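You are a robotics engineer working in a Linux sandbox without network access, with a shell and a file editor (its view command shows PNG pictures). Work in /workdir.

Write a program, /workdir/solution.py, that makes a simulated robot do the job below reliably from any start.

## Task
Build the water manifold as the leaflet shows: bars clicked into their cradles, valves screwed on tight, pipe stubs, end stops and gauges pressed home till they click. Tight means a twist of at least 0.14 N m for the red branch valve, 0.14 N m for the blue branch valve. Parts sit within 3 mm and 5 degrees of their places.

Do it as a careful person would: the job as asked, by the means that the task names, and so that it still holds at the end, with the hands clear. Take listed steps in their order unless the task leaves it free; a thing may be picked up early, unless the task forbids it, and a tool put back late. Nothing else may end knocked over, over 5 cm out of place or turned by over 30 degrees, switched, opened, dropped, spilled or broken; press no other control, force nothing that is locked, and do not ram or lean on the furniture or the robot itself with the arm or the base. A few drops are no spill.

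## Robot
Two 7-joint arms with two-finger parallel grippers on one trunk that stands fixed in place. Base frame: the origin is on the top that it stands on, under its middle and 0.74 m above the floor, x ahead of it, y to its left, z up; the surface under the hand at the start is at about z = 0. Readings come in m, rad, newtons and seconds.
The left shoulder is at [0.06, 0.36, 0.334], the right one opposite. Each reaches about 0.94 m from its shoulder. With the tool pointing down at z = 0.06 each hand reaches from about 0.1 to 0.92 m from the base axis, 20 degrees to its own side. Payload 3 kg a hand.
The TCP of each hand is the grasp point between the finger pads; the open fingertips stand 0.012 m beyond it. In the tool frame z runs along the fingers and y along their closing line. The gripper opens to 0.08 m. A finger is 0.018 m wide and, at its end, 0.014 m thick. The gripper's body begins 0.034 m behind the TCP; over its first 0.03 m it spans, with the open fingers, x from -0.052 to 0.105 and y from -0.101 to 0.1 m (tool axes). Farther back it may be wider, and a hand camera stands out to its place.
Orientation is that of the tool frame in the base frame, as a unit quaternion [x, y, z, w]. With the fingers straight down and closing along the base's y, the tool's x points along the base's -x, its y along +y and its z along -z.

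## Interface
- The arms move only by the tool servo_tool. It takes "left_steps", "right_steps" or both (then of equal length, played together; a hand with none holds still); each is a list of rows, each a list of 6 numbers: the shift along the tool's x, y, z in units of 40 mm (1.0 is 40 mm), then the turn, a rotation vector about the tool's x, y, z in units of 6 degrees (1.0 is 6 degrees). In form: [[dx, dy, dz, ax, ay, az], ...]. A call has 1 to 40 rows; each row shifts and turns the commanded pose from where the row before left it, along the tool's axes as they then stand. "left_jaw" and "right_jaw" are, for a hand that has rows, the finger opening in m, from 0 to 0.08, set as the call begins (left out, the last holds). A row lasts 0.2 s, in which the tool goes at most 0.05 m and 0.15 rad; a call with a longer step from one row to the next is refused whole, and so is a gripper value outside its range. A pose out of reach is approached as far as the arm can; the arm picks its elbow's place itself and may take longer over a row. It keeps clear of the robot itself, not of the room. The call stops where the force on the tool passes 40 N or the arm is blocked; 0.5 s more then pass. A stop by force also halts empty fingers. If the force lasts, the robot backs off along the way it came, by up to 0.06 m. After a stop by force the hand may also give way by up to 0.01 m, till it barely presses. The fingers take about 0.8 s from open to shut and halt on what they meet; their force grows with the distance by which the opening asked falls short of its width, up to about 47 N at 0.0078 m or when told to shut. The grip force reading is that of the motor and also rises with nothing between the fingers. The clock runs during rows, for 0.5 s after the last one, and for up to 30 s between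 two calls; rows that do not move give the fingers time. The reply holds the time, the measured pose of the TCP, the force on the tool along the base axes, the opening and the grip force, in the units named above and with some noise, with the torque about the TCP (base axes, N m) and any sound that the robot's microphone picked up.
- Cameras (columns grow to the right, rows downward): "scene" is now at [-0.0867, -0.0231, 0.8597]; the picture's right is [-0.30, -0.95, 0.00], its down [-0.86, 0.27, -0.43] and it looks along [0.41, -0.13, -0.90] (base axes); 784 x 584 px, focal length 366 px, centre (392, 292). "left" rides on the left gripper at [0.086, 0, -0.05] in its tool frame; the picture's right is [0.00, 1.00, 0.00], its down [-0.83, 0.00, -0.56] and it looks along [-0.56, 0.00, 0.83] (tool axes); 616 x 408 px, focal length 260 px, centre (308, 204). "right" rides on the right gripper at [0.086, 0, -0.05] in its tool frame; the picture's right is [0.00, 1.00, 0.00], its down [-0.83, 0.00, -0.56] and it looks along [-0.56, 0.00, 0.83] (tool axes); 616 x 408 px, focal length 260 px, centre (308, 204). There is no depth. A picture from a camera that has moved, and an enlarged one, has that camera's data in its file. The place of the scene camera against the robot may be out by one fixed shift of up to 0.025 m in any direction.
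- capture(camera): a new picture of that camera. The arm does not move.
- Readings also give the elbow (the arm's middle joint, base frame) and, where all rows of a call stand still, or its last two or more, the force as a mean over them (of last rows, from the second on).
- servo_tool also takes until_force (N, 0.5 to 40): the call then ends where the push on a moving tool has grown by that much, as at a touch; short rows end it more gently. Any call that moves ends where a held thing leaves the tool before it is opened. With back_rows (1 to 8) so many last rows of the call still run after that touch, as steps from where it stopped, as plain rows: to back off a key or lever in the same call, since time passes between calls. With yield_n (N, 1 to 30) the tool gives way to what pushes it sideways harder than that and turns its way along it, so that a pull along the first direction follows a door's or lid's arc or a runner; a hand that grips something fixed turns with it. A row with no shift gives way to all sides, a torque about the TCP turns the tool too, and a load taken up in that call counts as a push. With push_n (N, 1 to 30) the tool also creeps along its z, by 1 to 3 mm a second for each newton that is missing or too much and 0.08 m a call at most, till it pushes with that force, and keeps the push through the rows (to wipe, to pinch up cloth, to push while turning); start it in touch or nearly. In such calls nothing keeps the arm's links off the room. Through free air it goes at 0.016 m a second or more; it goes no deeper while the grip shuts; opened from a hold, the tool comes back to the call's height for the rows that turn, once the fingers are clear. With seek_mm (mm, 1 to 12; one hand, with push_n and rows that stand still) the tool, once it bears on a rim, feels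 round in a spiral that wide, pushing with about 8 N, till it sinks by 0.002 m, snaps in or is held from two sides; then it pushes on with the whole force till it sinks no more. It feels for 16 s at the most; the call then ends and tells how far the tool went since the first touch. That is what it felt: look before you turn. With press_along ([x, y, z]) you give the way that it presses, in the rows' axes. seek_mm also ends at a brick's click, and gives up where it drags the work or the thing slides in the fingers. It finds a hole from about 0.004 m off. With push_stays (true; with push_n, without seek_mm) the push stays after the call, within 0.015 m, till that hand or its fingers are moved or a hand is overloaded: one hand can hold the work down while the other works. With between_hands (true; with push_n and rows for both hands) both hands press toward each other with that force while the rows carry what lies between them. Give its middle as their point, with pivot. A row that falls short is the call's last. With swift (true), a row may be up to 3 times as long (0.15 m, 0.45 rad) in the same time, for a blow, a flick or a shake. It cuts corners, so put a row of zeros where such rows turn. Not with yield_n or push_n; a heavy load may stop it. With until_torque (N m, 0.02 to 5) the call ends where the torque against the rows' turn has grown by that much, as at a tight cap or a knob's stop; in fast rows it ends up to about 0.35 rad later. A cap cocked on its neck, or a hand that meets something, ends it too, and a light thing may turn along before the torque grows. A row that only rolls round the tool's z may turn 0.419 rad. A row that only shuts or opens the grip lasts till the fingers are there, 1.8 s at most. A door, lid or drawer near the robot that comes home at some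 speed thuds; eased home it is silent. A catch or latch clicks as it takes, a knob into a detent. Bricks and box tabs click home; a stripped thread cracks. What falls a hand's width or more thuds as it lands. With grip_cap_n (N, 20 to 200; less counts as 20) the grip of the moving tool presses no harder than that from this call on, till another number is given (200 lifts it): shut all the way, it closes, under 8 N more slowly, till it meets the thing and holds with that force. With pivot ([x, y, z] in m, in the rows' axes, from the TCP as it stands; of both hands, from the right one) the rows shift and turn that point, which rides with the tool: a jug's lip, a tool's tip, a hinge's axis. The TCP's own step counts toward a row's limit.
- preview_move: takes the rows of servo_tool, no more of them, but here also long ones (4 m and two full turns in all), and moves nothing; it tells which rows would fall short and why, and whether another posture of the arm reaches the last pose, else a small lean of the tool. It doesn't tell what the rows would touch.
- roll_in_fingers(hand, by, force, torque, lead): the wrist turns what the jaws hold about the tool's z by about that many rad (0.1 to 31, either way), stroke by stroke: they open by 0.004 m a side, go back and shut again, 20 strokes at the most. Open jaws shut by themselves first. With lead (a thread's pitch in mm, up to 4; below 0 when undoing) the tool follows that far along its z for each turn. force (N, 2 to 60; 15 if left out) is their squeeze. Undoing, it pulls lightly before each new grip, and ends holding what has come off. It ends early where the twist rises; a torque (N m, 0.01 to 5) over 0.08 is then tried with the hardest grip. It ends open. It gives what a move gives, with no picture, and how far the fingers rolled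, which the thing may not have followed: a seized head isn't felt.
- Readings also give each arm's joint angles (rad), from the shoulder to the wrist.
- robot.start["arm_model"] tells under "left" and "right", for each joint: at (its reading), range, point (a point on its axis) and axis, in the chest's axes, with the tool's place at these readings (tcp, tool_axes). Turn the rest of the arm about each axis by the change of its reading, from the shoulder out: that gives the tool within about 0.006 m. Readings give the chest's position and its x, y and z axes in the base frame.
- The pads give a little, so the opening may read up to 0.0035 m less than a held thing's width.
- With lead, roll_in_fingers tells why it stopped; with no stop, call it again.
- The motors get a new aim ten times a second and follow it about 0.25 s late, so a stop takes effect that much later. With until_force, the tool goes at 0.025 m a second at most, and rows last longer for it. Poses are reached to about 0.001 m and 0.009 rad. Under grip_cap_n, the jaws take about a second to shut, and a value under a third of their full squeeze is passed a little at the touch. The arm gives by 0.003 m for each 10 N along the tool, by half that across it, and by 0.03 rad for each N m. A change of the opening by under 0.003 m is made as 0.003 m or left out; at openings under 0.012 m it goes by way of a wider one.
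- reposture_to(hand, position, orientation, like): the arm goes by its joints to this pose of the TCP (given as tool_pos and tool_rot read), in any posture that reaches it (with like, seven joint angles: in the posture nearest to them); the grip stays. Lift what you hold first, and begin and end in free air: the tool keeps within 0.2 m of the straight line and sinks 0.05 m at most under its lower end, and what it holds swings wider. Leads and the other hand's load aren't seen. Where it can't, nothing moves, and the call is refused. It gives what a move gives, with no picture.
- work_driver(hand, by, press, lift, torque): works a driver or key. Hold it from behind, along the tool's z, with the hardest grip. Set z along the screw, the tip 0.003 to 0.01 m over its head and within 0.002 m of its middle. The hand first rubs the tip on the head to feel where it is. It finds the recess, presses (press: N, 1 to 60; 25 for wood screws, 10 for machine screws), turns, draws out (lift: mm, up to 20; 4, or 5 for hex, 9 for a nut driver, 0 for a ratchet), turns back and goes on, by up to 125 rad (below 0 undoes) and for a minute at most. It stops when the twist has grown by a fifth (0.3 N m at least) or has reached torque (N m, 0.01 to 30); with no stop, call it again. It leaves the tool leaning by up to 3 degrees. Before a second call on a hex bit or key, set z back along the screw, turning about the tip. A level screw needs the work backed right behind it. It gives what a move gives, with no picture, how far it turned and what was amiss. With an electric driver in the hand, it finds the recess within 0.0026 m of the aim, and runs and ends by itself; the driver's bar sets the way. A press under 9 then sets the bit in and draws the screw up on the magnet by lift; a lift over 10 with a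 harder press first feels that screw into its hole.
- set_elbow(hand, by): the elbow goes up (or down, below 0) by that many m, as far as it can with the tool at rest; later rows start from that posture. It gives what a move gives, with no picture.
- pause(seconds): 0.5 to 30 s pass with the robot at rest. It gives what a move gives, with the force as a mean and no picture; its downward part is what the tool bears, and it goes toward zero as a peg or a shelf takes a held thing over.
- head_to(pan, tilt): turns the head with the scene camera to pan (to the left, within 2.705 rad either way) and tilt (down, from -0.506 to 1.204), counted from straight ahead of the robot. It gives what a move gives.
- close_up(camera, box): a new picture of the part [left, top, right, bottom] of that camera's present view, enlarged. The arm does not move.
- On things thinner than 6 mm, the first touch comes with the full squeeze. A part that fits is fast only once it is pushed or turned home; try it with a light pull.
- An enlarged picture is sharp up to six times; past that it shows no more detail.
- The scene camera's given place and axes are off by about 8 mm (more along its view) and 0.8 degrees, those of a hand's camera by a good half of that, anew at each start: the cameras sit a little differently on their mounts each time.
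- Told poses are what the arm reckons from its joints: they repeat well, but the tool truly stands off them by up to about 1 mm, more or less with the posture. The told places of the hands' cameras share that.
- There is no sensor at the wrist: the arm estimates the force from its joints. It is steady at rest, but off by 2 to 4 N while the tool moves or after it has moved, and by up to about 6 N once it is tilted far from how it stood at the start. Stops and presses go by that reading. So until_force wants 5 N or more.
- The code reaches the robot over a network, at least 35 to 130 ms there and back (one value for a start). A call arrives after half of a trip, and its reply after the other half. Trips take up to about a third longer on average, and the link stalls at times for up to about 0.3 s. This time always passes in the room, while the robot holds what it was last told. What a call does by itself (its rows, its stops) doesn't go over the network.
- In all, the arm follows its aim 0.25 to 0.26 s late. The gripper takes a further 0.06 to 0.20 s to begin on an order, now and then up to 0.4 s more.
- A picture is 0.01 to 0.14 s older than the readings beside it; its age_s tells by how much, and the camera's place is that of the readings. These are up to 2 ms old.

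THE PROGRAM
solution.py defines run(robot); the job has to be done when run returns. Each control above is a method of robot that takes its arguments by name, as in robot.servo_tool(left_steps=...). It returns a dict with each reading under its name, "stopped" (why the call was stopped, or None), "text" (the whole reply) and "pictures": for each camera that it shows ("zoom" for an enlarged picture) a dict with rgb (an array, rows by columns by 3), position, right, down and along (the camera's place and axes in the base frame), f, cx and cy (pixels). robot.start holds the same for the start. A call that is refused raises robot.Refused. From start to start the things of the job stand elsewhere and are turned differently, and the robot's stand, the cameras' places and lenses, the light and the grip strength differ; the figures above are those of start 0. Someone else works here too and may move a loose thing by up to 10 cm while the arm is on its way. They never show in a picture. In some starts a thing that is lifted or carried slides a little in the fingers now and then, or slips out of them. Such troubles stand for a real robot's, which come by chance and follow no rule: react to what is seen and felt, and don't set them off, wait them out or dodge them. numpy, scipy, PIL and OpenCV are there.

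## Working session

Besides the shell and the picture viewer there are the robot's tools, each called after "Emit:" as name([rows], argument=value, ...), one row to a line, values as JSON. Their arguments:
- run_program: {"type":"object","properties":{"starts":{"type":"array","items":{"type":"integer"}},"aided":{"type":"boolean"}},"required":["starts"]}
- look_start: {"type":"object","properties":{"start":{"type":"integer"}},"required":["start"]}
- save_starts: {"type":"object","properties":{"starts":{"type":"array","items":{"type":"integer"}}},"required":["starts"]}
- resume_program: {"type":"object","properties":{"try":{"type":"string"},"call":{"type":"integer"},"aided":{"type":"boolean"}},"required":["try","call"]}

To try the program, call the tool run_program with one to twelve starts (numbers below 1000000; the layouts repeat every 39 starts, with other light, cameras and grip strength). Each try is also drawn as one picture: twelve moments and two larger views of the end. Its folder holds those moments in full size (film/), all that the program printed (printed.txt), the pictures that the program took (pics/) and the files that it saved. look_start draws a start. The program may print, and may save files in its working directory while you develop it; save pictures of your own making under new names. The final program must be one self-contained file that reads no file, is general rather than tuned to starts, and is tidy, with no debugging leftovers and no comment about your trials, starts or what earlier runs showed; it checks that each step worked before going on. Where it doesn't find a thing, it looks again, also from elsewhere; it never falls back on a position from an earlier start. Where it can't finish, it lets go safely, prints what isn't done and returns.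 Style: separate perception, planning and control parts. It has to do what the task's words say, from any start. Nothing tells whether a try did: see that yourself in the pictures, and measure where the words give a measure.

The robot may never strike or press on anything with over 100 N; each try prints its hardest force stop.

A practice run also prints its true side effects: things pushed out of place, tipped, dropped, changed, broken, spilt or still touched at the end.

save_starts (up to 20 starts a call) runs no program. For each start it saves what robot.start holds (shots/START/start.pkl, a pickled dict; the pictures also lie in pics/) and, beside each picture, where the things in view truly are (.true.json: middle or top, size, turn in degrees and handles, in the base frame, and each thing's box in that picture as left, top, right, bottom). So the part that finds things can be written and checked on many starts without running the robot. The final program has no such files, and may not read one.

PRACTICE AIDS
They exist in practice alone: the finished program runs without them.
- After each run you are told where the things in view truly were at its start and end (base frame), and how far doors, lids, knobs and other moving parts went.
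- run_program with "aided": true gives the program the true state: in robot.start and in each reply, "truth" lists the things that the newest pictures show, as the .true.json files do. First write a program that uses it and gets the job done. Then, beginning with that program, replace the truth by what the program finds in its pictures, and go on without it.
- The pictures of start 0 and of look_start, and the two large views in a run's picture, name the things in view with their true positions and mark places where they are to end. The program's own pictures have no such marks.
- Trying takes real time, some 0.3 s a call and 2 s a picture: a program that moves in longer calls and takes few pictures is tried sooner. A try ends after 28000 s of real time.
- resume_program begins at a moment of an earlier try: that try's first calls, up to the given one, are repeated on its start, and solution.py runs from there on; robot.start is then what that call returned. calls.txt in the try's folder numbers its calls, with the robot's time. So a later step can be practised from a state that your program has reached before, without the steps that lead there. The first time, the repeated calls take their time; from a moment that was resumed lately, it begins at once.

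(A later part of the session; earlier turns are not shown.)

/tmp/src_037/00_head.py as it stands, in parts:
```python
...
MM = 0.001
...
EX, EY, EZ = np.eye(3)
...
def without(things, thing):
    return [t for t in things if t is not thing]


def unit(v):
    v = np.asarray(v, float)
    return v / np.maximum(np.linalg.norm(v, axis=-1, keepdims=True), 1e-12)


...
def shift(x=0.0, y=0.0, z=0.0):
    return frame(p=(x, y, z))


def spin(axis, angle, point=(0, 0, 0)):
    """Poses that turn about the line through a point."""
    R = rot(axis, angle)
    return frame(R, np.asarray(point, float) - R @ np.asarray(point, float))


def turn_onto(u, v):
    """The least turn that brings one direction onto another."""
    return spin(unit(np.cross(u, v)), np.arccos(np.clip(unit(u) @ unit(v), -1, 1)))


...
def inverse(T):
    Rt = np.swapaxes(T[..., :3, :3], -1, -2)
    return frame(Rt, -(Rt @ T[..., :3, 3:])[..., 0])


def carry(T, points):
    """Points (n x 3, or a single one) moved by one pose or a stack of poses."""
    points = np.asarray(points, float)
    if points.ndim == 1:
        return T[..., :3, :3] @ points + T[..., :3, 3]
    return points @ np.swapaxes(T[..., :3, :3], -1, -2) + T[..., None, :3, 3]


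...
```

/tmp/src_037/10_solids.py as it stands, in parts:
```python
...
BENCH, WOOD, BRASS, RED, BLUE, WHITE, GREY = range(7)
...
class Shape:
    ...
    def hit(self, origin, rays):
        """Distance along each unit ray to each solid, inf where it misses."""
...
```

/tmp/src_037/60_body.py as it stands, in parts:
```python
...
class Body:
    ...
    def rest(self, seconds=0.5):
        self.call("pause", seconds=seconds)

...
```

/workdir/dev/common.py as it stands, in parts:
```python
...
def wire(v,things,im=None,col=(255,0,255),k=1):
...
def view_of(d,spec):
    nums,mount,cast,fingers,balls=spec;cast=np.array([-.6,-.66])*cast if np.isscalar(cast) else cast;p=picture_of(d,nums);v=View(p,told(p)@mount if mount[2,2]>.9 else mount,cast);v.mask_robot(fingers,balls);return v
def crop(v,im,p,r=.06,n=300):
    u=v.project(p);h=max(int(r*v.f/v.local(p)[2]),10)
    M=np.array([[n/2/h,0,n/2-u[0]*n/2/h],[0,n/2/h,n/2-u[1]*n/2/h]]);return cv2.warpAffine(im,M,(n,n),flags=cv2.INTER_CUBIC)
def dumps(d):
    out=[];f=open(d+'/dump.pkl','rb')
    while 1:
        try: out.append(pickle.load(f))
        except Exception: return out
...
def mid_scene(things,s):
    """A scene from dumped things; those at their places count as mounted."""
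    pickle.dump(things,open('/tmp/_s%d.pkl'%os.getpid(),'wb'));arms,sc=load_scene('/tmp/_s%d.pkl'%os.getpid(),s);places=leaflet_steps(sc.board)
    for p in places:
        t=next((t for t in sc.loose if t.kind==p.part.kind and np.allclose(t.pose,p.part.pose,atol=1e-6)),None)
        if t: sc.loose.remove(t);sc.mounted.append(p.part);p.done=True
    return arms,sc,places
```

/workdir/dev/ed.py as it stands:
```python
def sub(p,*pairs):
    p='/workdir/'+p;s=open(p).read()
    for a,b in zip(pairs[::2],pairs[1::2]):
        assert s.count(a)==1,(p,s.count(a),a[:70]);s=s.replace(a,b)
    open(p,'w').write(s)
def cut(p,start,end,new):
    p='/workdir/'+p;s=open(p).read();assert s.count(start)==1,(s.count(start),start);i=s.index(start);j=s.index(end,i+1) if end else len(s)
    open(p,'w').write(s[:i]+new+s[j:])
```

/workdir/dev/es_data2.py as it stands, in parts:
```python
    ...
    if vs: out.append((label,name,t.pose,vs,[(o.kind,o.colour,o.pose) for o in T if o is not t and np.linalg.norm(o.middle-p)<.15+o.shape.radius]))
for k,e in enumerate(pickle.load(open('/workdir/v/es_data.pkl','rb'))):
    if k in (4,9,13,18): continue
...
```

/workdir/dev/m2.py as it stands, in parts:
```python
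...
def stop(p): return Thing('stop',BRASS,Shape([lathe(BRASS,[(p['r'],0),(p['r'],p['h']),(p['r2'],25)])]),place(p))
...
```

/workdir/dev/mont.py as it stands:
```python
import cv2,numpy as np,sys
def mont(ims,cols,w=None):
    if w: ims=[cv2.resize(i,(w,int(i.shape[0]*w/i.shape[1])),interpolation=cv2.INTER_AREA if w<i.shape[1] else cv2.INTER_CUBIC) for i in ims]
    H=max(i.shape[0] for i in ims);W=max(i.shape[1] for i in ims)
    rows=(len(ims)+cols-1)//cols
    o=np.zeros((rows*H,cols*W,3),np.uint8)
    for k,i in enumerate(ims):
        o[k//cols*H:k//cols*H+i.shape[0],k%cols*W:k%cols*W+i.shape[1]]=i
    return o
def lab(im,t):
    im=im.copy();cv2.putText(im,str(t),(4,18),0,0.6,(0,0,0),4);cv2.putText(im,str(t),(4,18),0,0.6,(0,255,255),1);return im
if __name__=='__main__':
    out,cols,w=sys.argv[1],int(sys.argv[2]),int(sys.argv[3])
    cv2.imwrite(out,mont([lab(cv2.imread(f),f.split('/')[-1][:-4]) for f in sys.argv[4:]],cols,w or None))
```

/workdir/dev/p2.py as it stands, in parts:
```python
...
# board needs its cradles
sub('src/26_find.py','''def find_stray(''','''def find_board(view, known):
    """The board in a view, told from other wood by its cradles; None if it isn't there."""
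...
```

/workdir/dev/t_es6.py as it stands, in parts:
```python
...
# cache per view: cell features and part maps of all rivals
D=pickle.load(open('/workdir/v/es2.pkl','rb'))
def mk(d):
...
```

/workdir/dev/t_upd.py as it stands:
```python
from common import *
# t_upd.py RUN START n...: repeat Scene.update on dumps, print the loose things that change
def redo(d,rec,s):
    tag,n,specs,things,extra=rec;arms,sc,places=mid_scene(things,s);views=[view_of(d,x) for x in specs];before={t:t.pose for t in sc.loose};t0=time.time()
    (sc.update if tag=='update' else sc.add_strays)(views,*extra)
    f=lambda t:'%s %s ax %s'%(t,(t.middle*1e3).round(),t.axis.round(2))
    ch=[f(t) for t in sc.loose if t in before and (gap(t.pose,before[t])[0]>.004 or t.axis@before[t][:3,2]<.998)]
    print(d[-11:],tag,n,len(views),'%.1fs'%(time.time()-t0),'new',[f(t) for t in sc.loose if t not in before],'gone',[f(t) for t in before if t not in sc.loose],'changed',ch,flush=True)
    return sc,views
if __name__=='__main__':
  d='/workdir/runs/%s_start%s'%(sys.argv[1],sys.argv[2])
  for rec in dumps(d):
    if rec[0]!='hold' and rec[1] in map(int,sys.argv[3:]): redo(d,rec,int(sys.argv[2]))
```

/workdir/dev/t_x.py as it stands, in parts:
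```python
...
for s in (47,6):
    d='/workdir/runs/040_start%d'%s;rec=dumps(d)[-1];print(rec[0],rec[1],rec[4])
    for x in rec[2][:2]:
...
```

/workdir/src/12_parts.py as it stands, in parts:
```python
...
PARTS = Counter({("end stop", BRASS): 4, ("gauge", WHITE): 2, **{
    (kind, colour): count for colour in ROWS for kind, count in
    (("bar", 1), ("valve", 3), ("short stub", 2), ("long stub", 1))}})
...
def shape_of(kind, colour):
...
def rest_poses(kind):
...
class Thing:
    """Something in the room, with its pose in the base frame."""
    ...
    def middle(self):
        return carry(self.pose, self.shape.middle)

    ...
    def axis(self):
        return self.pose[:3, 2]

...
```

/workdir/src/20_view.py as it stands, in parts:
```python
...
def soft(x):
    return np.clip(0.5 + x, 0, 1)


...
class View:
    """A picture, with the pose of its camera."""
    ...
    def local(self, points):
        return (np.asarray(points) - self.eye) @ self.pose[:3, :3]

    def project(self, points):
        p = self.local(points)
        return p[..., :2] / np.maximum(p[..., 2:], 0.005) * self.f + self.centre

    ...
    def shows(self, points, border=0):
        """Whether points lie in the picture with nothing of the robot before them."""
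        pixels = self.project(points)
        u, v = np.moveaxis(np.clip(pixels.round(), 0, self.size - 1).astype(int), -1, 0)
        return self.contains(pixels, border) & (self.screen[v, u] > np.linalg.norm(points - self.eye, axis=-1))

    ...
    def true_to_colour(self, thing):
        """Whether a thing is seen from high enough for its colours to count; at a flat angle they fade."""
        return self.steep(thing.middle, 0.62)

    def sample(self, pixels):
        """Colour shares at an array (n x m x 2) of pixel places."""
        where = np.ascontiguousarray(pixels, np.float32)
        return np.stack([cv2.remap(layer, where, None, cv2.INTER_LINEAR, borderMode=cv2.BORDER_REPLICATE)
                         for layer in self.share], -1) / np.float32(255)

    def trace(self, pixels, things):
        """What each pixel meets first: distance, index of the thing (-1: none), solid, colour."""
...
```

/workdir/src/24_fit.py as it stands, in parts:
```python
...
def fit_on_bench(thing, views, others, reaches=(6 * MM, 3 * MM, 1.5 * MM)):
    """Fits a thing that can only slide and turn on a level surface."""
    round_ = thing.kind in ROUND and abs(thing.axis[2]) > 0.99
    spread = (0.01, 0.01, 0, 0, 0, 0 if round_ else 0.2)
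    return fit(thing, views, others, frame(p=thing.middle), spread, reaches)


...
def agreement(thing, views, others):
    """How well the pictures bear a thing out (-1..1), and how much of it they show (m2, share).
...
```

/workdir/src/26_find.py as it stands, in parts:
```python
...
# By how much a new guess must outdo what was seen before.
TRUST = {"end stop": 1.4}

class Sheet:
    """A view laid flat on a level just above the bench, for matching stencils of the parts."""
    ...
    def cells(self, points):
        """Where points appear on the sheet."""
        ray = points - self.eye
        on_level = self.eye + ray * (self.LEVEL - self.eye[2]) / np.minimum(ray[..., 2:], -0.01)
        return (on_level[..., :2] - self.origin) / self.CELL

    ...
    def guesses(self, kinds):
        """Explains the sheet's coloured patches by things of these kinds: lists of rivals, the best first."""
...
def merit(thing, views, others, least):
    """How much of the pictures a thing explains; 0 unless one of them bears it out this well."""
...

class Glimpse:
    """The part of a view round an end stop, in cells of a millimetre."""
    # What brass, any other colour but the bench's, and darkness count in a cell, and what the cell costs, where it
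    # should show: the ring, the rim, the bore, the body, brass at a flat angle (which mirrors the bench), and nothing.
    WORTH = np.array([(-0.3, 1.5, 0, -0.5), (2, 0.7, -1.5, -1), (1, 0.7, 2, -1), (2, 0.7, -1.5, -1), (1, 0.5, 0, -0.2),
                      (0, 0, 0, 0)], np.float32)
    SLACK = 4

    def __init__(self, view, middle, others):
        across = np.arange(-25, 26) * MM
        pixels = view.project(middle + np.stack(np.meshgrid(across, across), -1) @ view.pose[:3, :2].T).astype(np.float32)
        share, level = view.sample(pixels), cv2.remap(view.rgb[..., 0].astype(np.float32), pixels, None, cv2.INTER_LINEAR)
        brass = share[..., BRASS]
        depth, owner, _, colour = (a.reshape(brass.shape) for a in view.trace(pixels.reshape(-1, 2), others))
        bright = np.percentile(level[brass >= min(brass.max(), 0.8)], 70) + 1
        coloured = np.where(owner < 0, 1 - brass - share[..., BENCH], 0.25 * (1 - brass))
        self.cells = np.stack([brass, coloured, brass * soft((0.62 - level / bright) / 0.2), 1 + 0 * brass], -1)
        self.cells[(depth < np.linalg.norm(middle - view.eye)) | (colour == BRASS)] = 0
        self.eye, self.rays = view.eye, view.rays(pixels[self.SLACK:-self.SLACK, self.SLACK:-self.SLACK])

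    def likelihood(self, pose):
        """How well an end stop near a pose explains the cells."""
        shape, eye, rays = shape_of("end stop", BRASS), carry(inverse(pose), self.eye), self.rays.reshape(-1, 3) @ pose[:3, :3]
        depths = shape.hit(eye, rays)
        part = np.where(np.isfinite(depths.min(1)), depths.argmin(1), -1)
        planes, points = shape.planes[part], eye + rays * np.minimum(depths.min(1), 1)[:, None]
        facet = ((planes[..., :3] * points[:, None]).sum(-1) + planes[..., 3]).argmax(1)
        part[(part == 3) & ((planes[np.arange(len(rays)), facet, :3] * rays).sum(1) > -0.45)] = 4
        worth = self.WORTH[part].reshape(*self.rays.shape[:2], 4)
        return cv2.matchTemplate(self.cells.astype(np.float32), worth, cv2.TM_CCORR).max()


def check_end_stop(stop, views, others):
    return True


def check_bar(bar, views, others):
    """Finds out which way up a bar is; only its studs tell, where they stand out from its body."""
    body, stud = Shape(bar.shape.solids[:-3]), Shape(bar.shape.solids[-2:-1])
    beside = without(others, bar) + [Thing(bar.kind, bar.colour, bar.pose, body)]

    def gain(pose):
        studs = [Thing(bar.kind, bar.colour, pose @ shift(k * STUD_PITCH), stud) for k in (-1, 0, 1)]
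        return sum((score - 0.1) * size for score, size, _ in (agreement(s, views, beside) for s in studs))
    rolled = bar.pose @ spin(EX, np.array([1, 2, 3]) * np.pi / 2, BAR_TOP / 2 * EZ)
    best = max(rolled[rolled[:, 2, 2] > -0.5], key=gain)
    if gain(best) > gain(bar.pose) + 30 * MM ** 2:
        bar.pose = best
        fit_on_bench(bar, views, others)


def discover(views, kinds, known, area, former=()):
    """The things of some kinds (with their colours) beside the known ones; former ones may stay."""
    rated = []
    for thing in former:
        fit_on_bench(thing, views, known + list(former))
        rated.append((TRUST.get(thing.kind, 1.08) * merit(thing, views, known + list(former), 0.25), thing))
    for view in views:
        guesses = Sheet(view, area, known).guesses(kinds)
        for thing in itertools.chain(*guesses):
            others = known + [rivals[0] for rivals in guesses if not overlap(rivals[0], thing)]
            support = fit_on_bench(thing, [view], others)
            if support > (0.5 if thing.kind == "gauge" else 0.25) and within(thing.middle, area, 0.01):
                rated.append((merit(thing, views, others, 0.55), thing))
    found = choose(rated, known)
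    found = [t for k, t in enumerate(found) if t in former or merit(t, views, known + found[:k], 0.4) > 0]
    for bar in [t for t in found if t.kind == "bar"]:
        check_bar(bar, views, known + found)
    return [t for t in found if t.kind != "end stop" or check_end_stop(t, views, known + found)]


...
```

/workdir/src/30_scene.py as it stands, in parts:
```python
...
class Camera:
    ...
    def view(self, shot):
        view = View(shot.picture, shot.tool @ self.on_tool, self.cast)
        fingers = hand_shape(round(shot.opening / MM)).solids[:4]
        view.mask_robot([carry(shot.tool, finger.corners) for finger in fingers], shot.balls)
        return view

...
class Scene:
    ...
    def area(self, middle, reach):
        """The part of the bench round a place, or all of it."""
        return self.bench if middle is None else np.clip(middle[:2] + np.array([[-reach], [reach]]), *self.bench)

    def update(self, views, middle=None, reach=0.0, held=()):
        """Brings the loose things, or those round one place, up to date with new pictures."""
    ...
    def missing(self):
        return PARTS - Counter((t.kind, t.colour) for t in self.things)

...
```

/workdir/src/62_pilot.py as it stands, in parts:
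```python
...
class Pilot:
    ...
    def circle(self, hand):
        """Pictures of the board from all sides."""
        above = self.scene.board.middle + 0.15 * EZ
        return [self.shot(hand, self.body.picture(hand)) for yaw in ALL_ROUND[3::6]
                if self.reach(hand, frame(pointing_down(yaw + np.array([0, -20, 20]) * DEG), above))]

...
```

```bash
cd /workdir && python3 - <<'EOF'
import sys;sys.path.insert(0,'dev')
from ed import *
cut('src/26_find.py','class Glimpse:','def check_bar','''class Glimpse:
    """The part of a view round an end stop, in cells of a millimetre."""
    # What brass, any other colour but the bench's, and dark brass count in a cell, and what the cell costs, where it
    # should show: the ring, brass that mirrors the lit room, the bore, brass that mirrors the bench, and nothing.
    WORTH = np.array([(-0.3, 1.6, 0, -0.5), (2.1, 0.7, -1.2, -1), (1, 0.7, 1.5, -1.2), (1.5, 0.7, 0.8, -1), (-0.5, 0, 0, 0)],
                     np.float32)
    SLACK = 4

    def __init__(self, view, middle, others):
        across, axes = np.arange(-25, 26) * MM, turn_onto(EZ, middle - view.eye)[:3, :2]
        points = middle + np.stack(np.meshgrid(across, across), -1) @ axes.T
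        pixels = view.project(points).astype(np.float32)
        share, level = view.sample(pixels), cv2.remap(view.rgb[..., 0].astype(np.float32), pixels, None, cv2.INTER_LINEAR)
        brass = share[..., BRASS]
        depth, owner, _, colour = (a.reshape(brass.shape) for a in view.trace(pixels.reshape(-1, 2), others))
        bright = np.percentile(level[brass >= min(brass.max(), 0.8)], 80) + 1
        coloured = np.where(owner < 0, 1 - brass - share[..., BENCH], 0.25 * (1 - brass))
        self.cells = np.stack([brass, coloured, brass * soft((0.62 - level / bright) / 0.2), 1 + 0 * brass], -1)
        self.cells[(depth < np.linalg.norm(middle - view.eye)) | (colour == BRASS) | ~view.shows(points)] = 0
        self.eye, self.rays = view.eye, view.rays(pixels[self.SLACK:-self.SLACK, self.SLACK:-self.SLACK])

    def likelihood(self, pose):
        """How well an end stop near a pose explains the cells."""
        shape, eye, rays = shape_of("end stop", BRASS), carry(inverse(pose), self.eye), self.rays.reshape(-1, 3) @ pose[:3, :3]
        depths = shape.hit(eye, rays)
        on = np.isfinite(depths.min(1))
        rays, depths, part = rays[on], depths[on], np.full(len(on), 4)
        planes, points = shape.planes[depths.argmin(1)], eye + rays * depths.min(1)[:, None]
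        normals = planes[np.arange(len(rays)), ((planes[..., :3] * points[:, None]).sum(-1) + planes[..., 3]).argmax(1), :3]
        mirrors_room = (rays - 2 * (normals * rays).sum(1)[:, None] * normals) @ pose[2, :3] > 0
        part[on] = np.where(depths.argmin(1) % 2, np.where(mirrors_room, 1, 3), depths.argmin(1))
        worth = self.WORTH[part].reshape(*self.rays.shape[:2], 4)
        return cv2.matchTemplate(self.cells.astype(np.float32), worth, cv2.TM_CCORR).max()


def check_end_stop(stop, views, others, is_new):
    """Finds out which way up an end stop is, which its outline hardly tells; gives whether it looks like one at all."""
    clear = [view for view in views if view.true_to_colour(stop) and agreement(stop, [view], others)[2] > 0.6]
    clear = sorted(clear, key=lambda view: -unit(view.eye - stop.middle)[2])[:3]
    if not clear:
        return True
    glimpses = [Glimpse(view, stop.middle, without(others, stop)) for view in clear]
    place = shift(*stop.middle[:2], stop.points[:, 2].min())

    def rating(pose):
        favour = 10 * (pose[2, 2] > 0.9) + (3 if is_new else 25) * (pose is stop.pose)
        return np.mean([glimpse.likelihood(pose) for glimpse in glimpses]) + favour
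    poses = [stop.pose] + [place @ spin(EZ, yaw) @ rest.pose for rest in rest_poses("end stop") for yaw in rest.yaws]
    score, best = max(((rating(pose), pose) for pose in poses), key=lambda r: r[0])
    stop.score = score
    if best is not stop.pose:
        stop.pose = best
        fit_on_bench(stop, clear, others)
    return score > 200 or not is_new


''')
sub('src/26_find.py','check_end_stop(t, views, known + found)]','check_end_stop(t, views, known + found, t not in former)]')
EOF
cat > dev/t_es9.py <<'EOF'
from common import *
D=pickle.load(open('/workdir/v/es2.pkl','rb'))
def mk(d):
    v=View.__new__(View);v.__dict__.update(d);return v
res=[];ims=[];t0=time.time()
for label,name,pose,vs,others in D:
    views=[mk(d) for d in vs];O=[Thing(*o) for o in others];stop=Thing('end stop',BRASS,pose);stop.score=None
    ok=check_end_stop(stop,views,O,True);g='up' if stop.axis[2]>.9 else 'down' if stop.axis[2]<-.9 else 'side'
    res.append((label,g,ok,stop.score))
    if g!=label or not ok: print(label,g,ok,name,len(vs),stop.score)
    if label=='side' and ('far3' in name or 'near' in name or name[:2] in('43','49')):
        v=views[0];im=np.ascontiguousarray(v.rgb[...,::-1]).copy();a=crop(v,im,stop.middle,.028,130);u=v.project(stop.middle);h=max(int(.028*v.f/v.local(stop.middle)[2]),10)
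        f=lambda p:((v.project(p)-u)*65/h+65).astype(int).tolist()
        cv2.line(a,f(stop.middle),f(stop.pose[:3,3]),(0,0,255),1);cv2.circle(a,f(stop.pose[:3,3]),3,(0,0,255),-1);cv2.putText(a,name,(2,12),0,.42,(255,255,255),1);ims.append(a)
print(time.time()-t0,np.percentile([r[3] for r in res if r[3] is not None],[0,1,2,5,10,50]),sum(r[3] is None for r in res))
while len(ims)%12: ims.append(0*ims[0])
cv2.imwrite('v/a.png',np.vstack([np.hstack(ims[k:k+12]) for k in range(0,len(ims),12)]))
EOF
timeout 570 python3 dev/t_es9.py
```

```text
side up True 1 near2 1 429.0338134765625
side up True 2 near1 1 427.194091796875
side up True 10 far1. 1 None
side up True 15 near2 1 435.0462646484375
side up True 49 2080 1 None
up side False 036_start19 near1747 1 -591.0
up side False 037_start49 near1895 1 -592.5
142.21907830238342 [-592.5    308.695  342.337  411.241  432.611  530.73 ] 4
```

View /workdir/v/a.png

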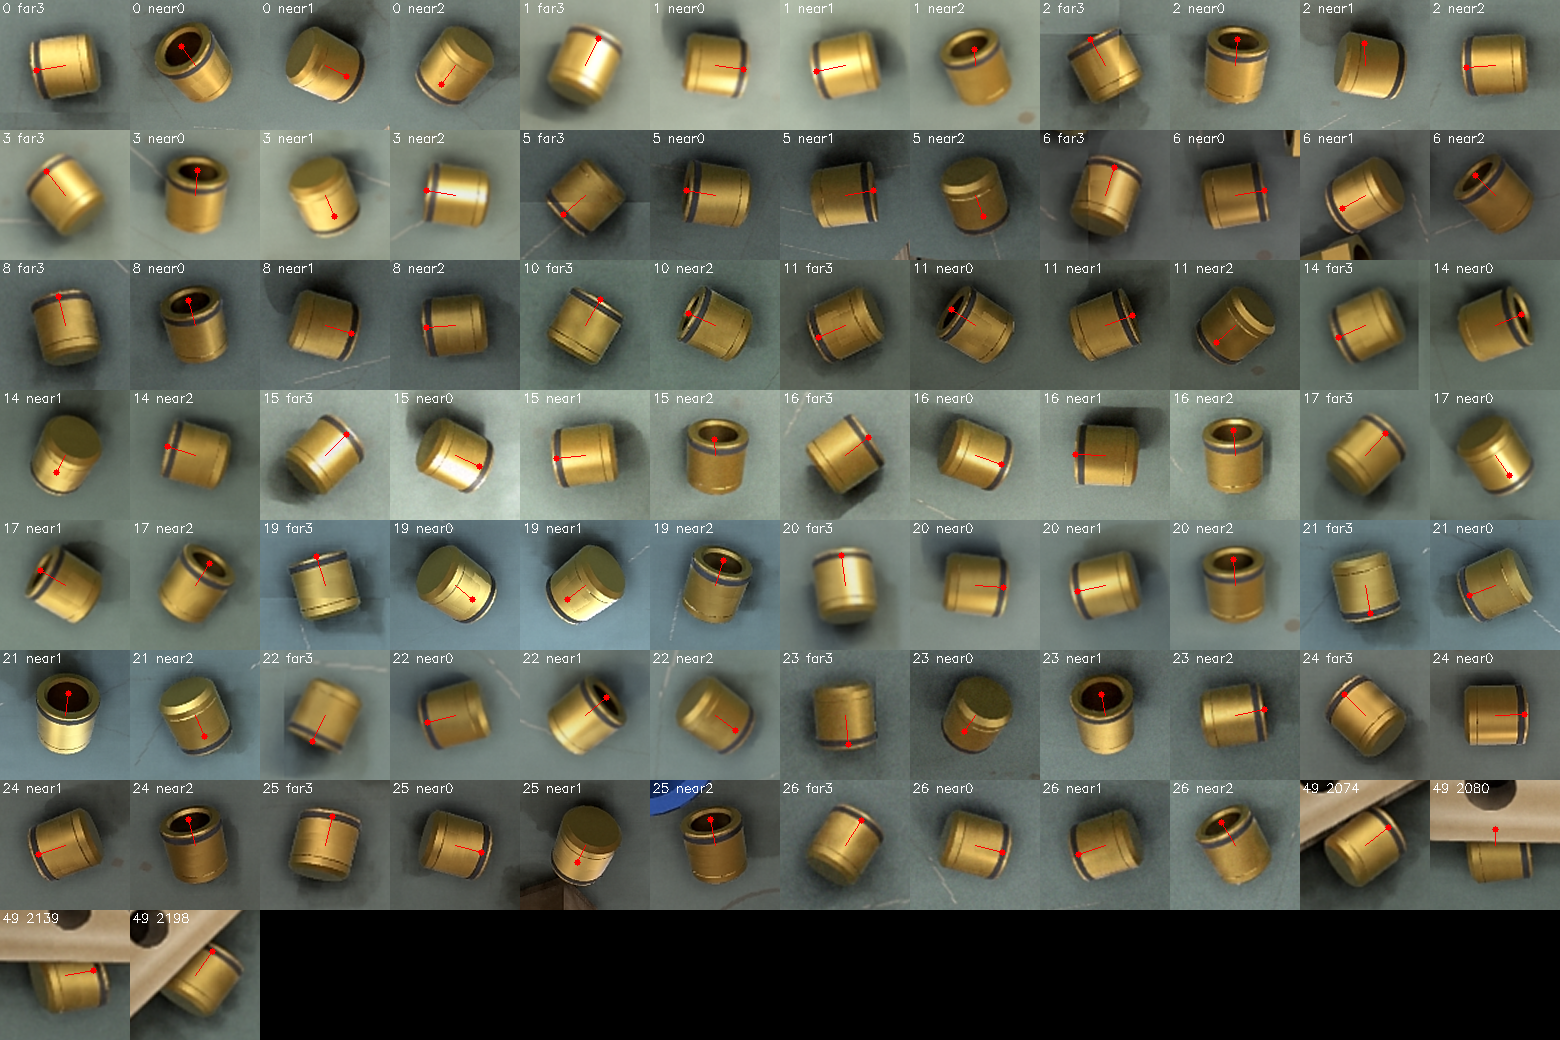

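```bash
cd /workdir && cat > dev/t_g.py <<'EOF'
from t_upd import *
E=pickle.load(open('/workdir/v/es_data.pkl','rb'));ims=[]
def show(views,sc,p,name):
    for v in views[:3]:
        near=[t for t in sc.loose if np.linalg.norm(t.middle-p)<.08]
        a=crop(v,wire(v,near),p,.05,200);cv2.putText(a,name,(2,12),0,.42,(255,255,255),1);ims.append(a)
for k in (4,9,13,18):
    e=E[k];s=int(e['d'].split('start')[1]);p=Thing(e['kind'],BRASS,e['pose']).middle
    things=[t for t in e['things'] if not np.allclose(t[2],e['pose'])]
    sc,views=redo(e['d'],('update',k,e['far'],things,(p,.22)),s);show(views,sc,p,'%d far'%k)
    for sp in e['near']:
        things=[(t.kind,t.colour,t.pose) for t in sc.things]
        sc2,views=redo(e['d'],('update',k,sp[:1],things,(p,.1)),s);show(views,sc2,p,'%d near'%k)
for s,n in ((47,375),(6,372)):
    d='/workdir/runs/040_start%d'%s;rec=[r for r in dumps(d) if r[0]=='update' and r[1]==n][0];sc,views=redo(d,rec,s);print(sc.missing())
    g=min([t for t in sc.loose if t.kind=='gauge'],key=lambda t:np.linalg.norm(t.middle-rec[4][0]));show(views,sc,g.middle,str(s))
while len(ims)%6: ims.append(0*ims[0])
cv2.imwrite('v/a.png',np.vstack([np.hstack(ims[k:k+6]) for k in range(0,len(ims),6)]))
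EOF
timeout 570 python3 dev/t_g.py
```

```text
/040_start0 update 4 3 2.0s new ['gauge [643. 355.  20.] ax [ 0. -0. -1.]'] gone [] changed []
/040_start0 update 4 1 0.1s new [] gone [] changed []
/040_start0 update 4 1 0.3s new [] gone [] changed []
/040_start0 update 4 1 0.2s new [] gone [] changed []
040_start14 update 9 3 4.3s new ['gauge [ 579. -491.   20.] ax [ 0. -0. -1.]'] gone [] changed []
040_start14 update 9 1 0.7s new [] gone [] changed []
040_start14 update 9 1 0.5s new [] gone [] changed []
040_start14 update 9 1 0.2s new [] gone [] changed []
040_start19 update 13 3 4.3s new ['gauge [ 594. -377.   20.] ax [ 0. -0. -1.]'] gone [] changed ['end stop [ 615. -185.   12.] ax [-0.81  0.58  0.  ]']
040_start19 update 13 1 0.4s new [] gone [] changed []
040_start19 update 13 1 0.6s new [] gone [] changed []
040_start19 update 13 1 1.0s new [] gone [] changed []
040_start40 update 18 3 3.5s new [] gone [] changed ['end stop [ 122. -835.   12.] ax [ 1.   -0.04  0.  ]']
040_start40 update 18 1 0.2s new [] gone [] changed []
040_start40 update 18 1 0.6s new ['gauge [ 320. -872.   20.] ax [ 0. -0. -1.]'] gone [] changed []
040_start47 update 375 3 4.1s new ['gauge [ 351. -829.   20.] ax [ 0. -0. -1.]'] gone [] changed ['end stop [ 439. -805.   12.] ax [-0.85  0.53  0.  ]']
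Counter()
/040_start6 update 372 3 4.7s new ['gauge [562. 138.  20.] ax [ 0. -0. -1.]'] gone [] changed ['end stop [471. 320.  12.] ax [ 0.7  -0.72  0.  ]', 'end stop [600. 415.  12.] ax [-0.94 -0.33  0.  ]']
Counter()
```

View /workdir/v/a.png

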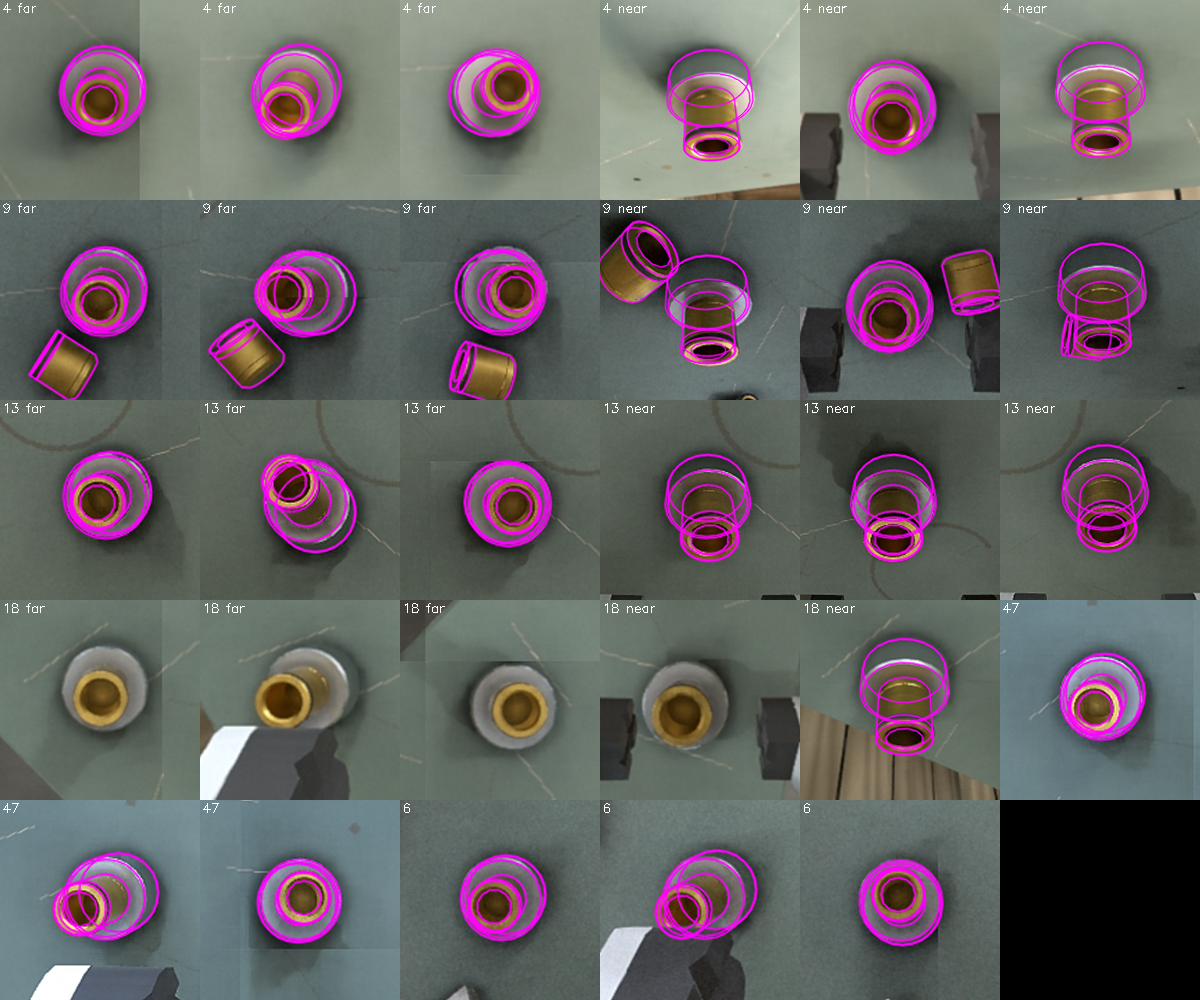

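```bash
cd /workdir && cat > dev/t_g2.py <<'EOF'
from t_upd import *
import common
E=pickle.load(open('/workdir/v/es_data.pkl','rb'))
def dbg(d,s,specs,things,p):
    arms,sc,places=mid_scene(things,s);views=[view_of(d,x) for x in specs];area=sc.area(p,.34);print(area,p)
    for v in views:
        for rivals in Sheet(v,area,sc.things).guesses(list(PARTS)):
            for t in rivals:
                if np.linalg.norm(t.middle-p)<.05:
                    sup=fit_on_bench(t,[v],sc.things);print(t,(t.middle*1e3).round(),t.axis.round(1),'sup %.2f'%sup,'merit %.2e'%merit(t,views,sc.things,.55),[np.round(agreement(t,[w],sc.things)[::2],2) for w in views])
        print('--')
for k in (18,9,4):
    e=E[k];s=int(e['d'].split('start')[1]);p=Thing(e['kind'],BRASS,e['pose']).middle
    dbg(e['d'],s,e['far'],[t for t in e['things'] if not np.allclose(t[2],e['pose'])],p)
d='/workdir/runs/037_start43';p=np.array([383,44,12])*MM
for r in dumps(d):
    if r[0]=='update' and r[1] in (2537,2548,2613): print(r[1]);dbg(d,43,r[2],[t for t in r[3] if np.linalg.norm(Thing(*t).middle-p)>.02 or t[0]!='end stop'],p)
EOF
timeout 570 python3 dev/t_g2.py
```

```text
[[-0.018 -0.925]
 [ 0.662 -0.538]] [ 0.322 -0.878  0.013]
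gauge [ 319. -872.   20.] [ 0. -0. -1.] sup 0.49 merit 1.07e-02 [array([0.85, 1.  ]), array([0.73, 0.58]), array([0.84, 1.  ])]
--
gauge [ 321. -874.   20.] [ 0. -0. -1.] sup 0.49 merit 8.04e-03 [array([0.74, 1.  ]), array([0.59, 0.51]), array([0.66, 1.  ])]
--
gauge [ 320. -871.   20.] [ 0. -0. -1.] sup 0.38 merit 1.09e-02 [array([0.82, 1.  ]), array([0.74, 0.58]), array([0.89, 1.  ])]
--
[[ 0.243 -0.825]
 [ 0.83  -0.153]] [ 0.583 -0.493  0.012]
gauge [ 579. -491.   20.] [ 0. -0. -1.] sup 0.69 merit 1.15e-02 [array([0.83, 1.  ]), array([0.74, 1.  ]), array([0.77, 1.  ])]
--
gauge [ 579. -491.   20.] [ 0. -0. -1.] sup 0.53 merit 1.10e-02 [array([0.81, 1.  ]), array([0.72, 1.  ]), array([0.73, 1.  ])]
--
gauge [ 578. -490.   20.] [ 0. -0. -1.] sup 0.42 merit 1.23e-02 [array([0.82, 1.  ]), array([0.77, 1.  ]), array([0.86, 1.  ])]
--
[[0.307 0.014]
 [0.83  0.526]] [0.647 0.354 0.012]
gauge [643. 355.  20.] [ 0. -0. -1.] sup 0.52 merit 1.18e-02 [array([0.84, 1.  ]), array([0.75, 1.  ]), array([0.81, 1.  ])]
--
gauge [644. 355.  20.] [ 0. -0. -1.] sup 0.61 merit 1.18e-02 [array([0.83, 1.  ]), array([0.73, 1.  ]), array([0.83, 1.  ])]
--
gauge [643. 355.  20.] [ 0. -0. -1.] sup 0.48 merit 1.14e-02 [array([0.81, 1.  ]), array([0.69, 1.  ]), array([0.82, 1.  ])]
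--
2537
[[ 0.043 -0.296]
 [ 0.723  0.384]] [0.383 0.044 0.012]
end stop [384.  40.  12.] [0.8 0.7 0. ] sup 0.40 merit 1.46e-03 [array([0.66, 1.  ])]
gauge [390.  42.  18.] [ 0.9 -0.1  0.3] sup 0.24 merit 1.28e-03 [array([0.57, 1.  ])]
end stop [384.  44.  13.] [0. 0. 1.] sup 0.73 merit 1.80e-03 [array([0.59, 1.  ])]
end stop [383.  44.  13.] [ 0. -0. -1.] sup 0.66 merit 1.31e-03 [array([0.57, 1.  ])]
--
2548
[[ 0.043 -0.296]
 [ 0.723  0.384]] [0.383 0.044 0.012]
end stop [384.  45.  13.] [ 0. -0. -1.] sup 0.76 merit 9.72e-03 [array([0.77, 1.  ])]
end stop [384.  46.  13.] [0. 0. 1.] sup 0.64 merit 1.19e-02 [array([0.75, 1.  ])]
end stop [385.  47.  12.] [-0.5 -0.9  0. ] sup 0.52 merit 8.98e-03 [array([0.72, 1.  ])]
gauge [391.  47.  18.] [0.9 0.  0.3] sup 0.24 merit 0.00e+00 [array([0.46, 1.  ])]
--
2613
[[ 0.043 -0.296]
 [ 0.723  0.384]] [0.383 0.044 0.012]
end stop [384.  46.  13.] [0. 0. 1.] sup 0.65 merit 1.25e-02 [array([0.8, 1. ])]
end stop [384.  45.  13.] [ 0. -0. -1.] sup 0.69 merit 9.52e-03 [array([0.78, 1.  ])]
end stop [385.  48.  12.] [-0.7 -0.7  0. ] sup 0.60 merit 9.22e-03 [array([0.74, 1.  ])]
gauge [391.  47.  18.] [0.9 0.1 0.3] sup 0.24 merit 0.00e+00 [array([0.49, 1.  ])]
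--
```

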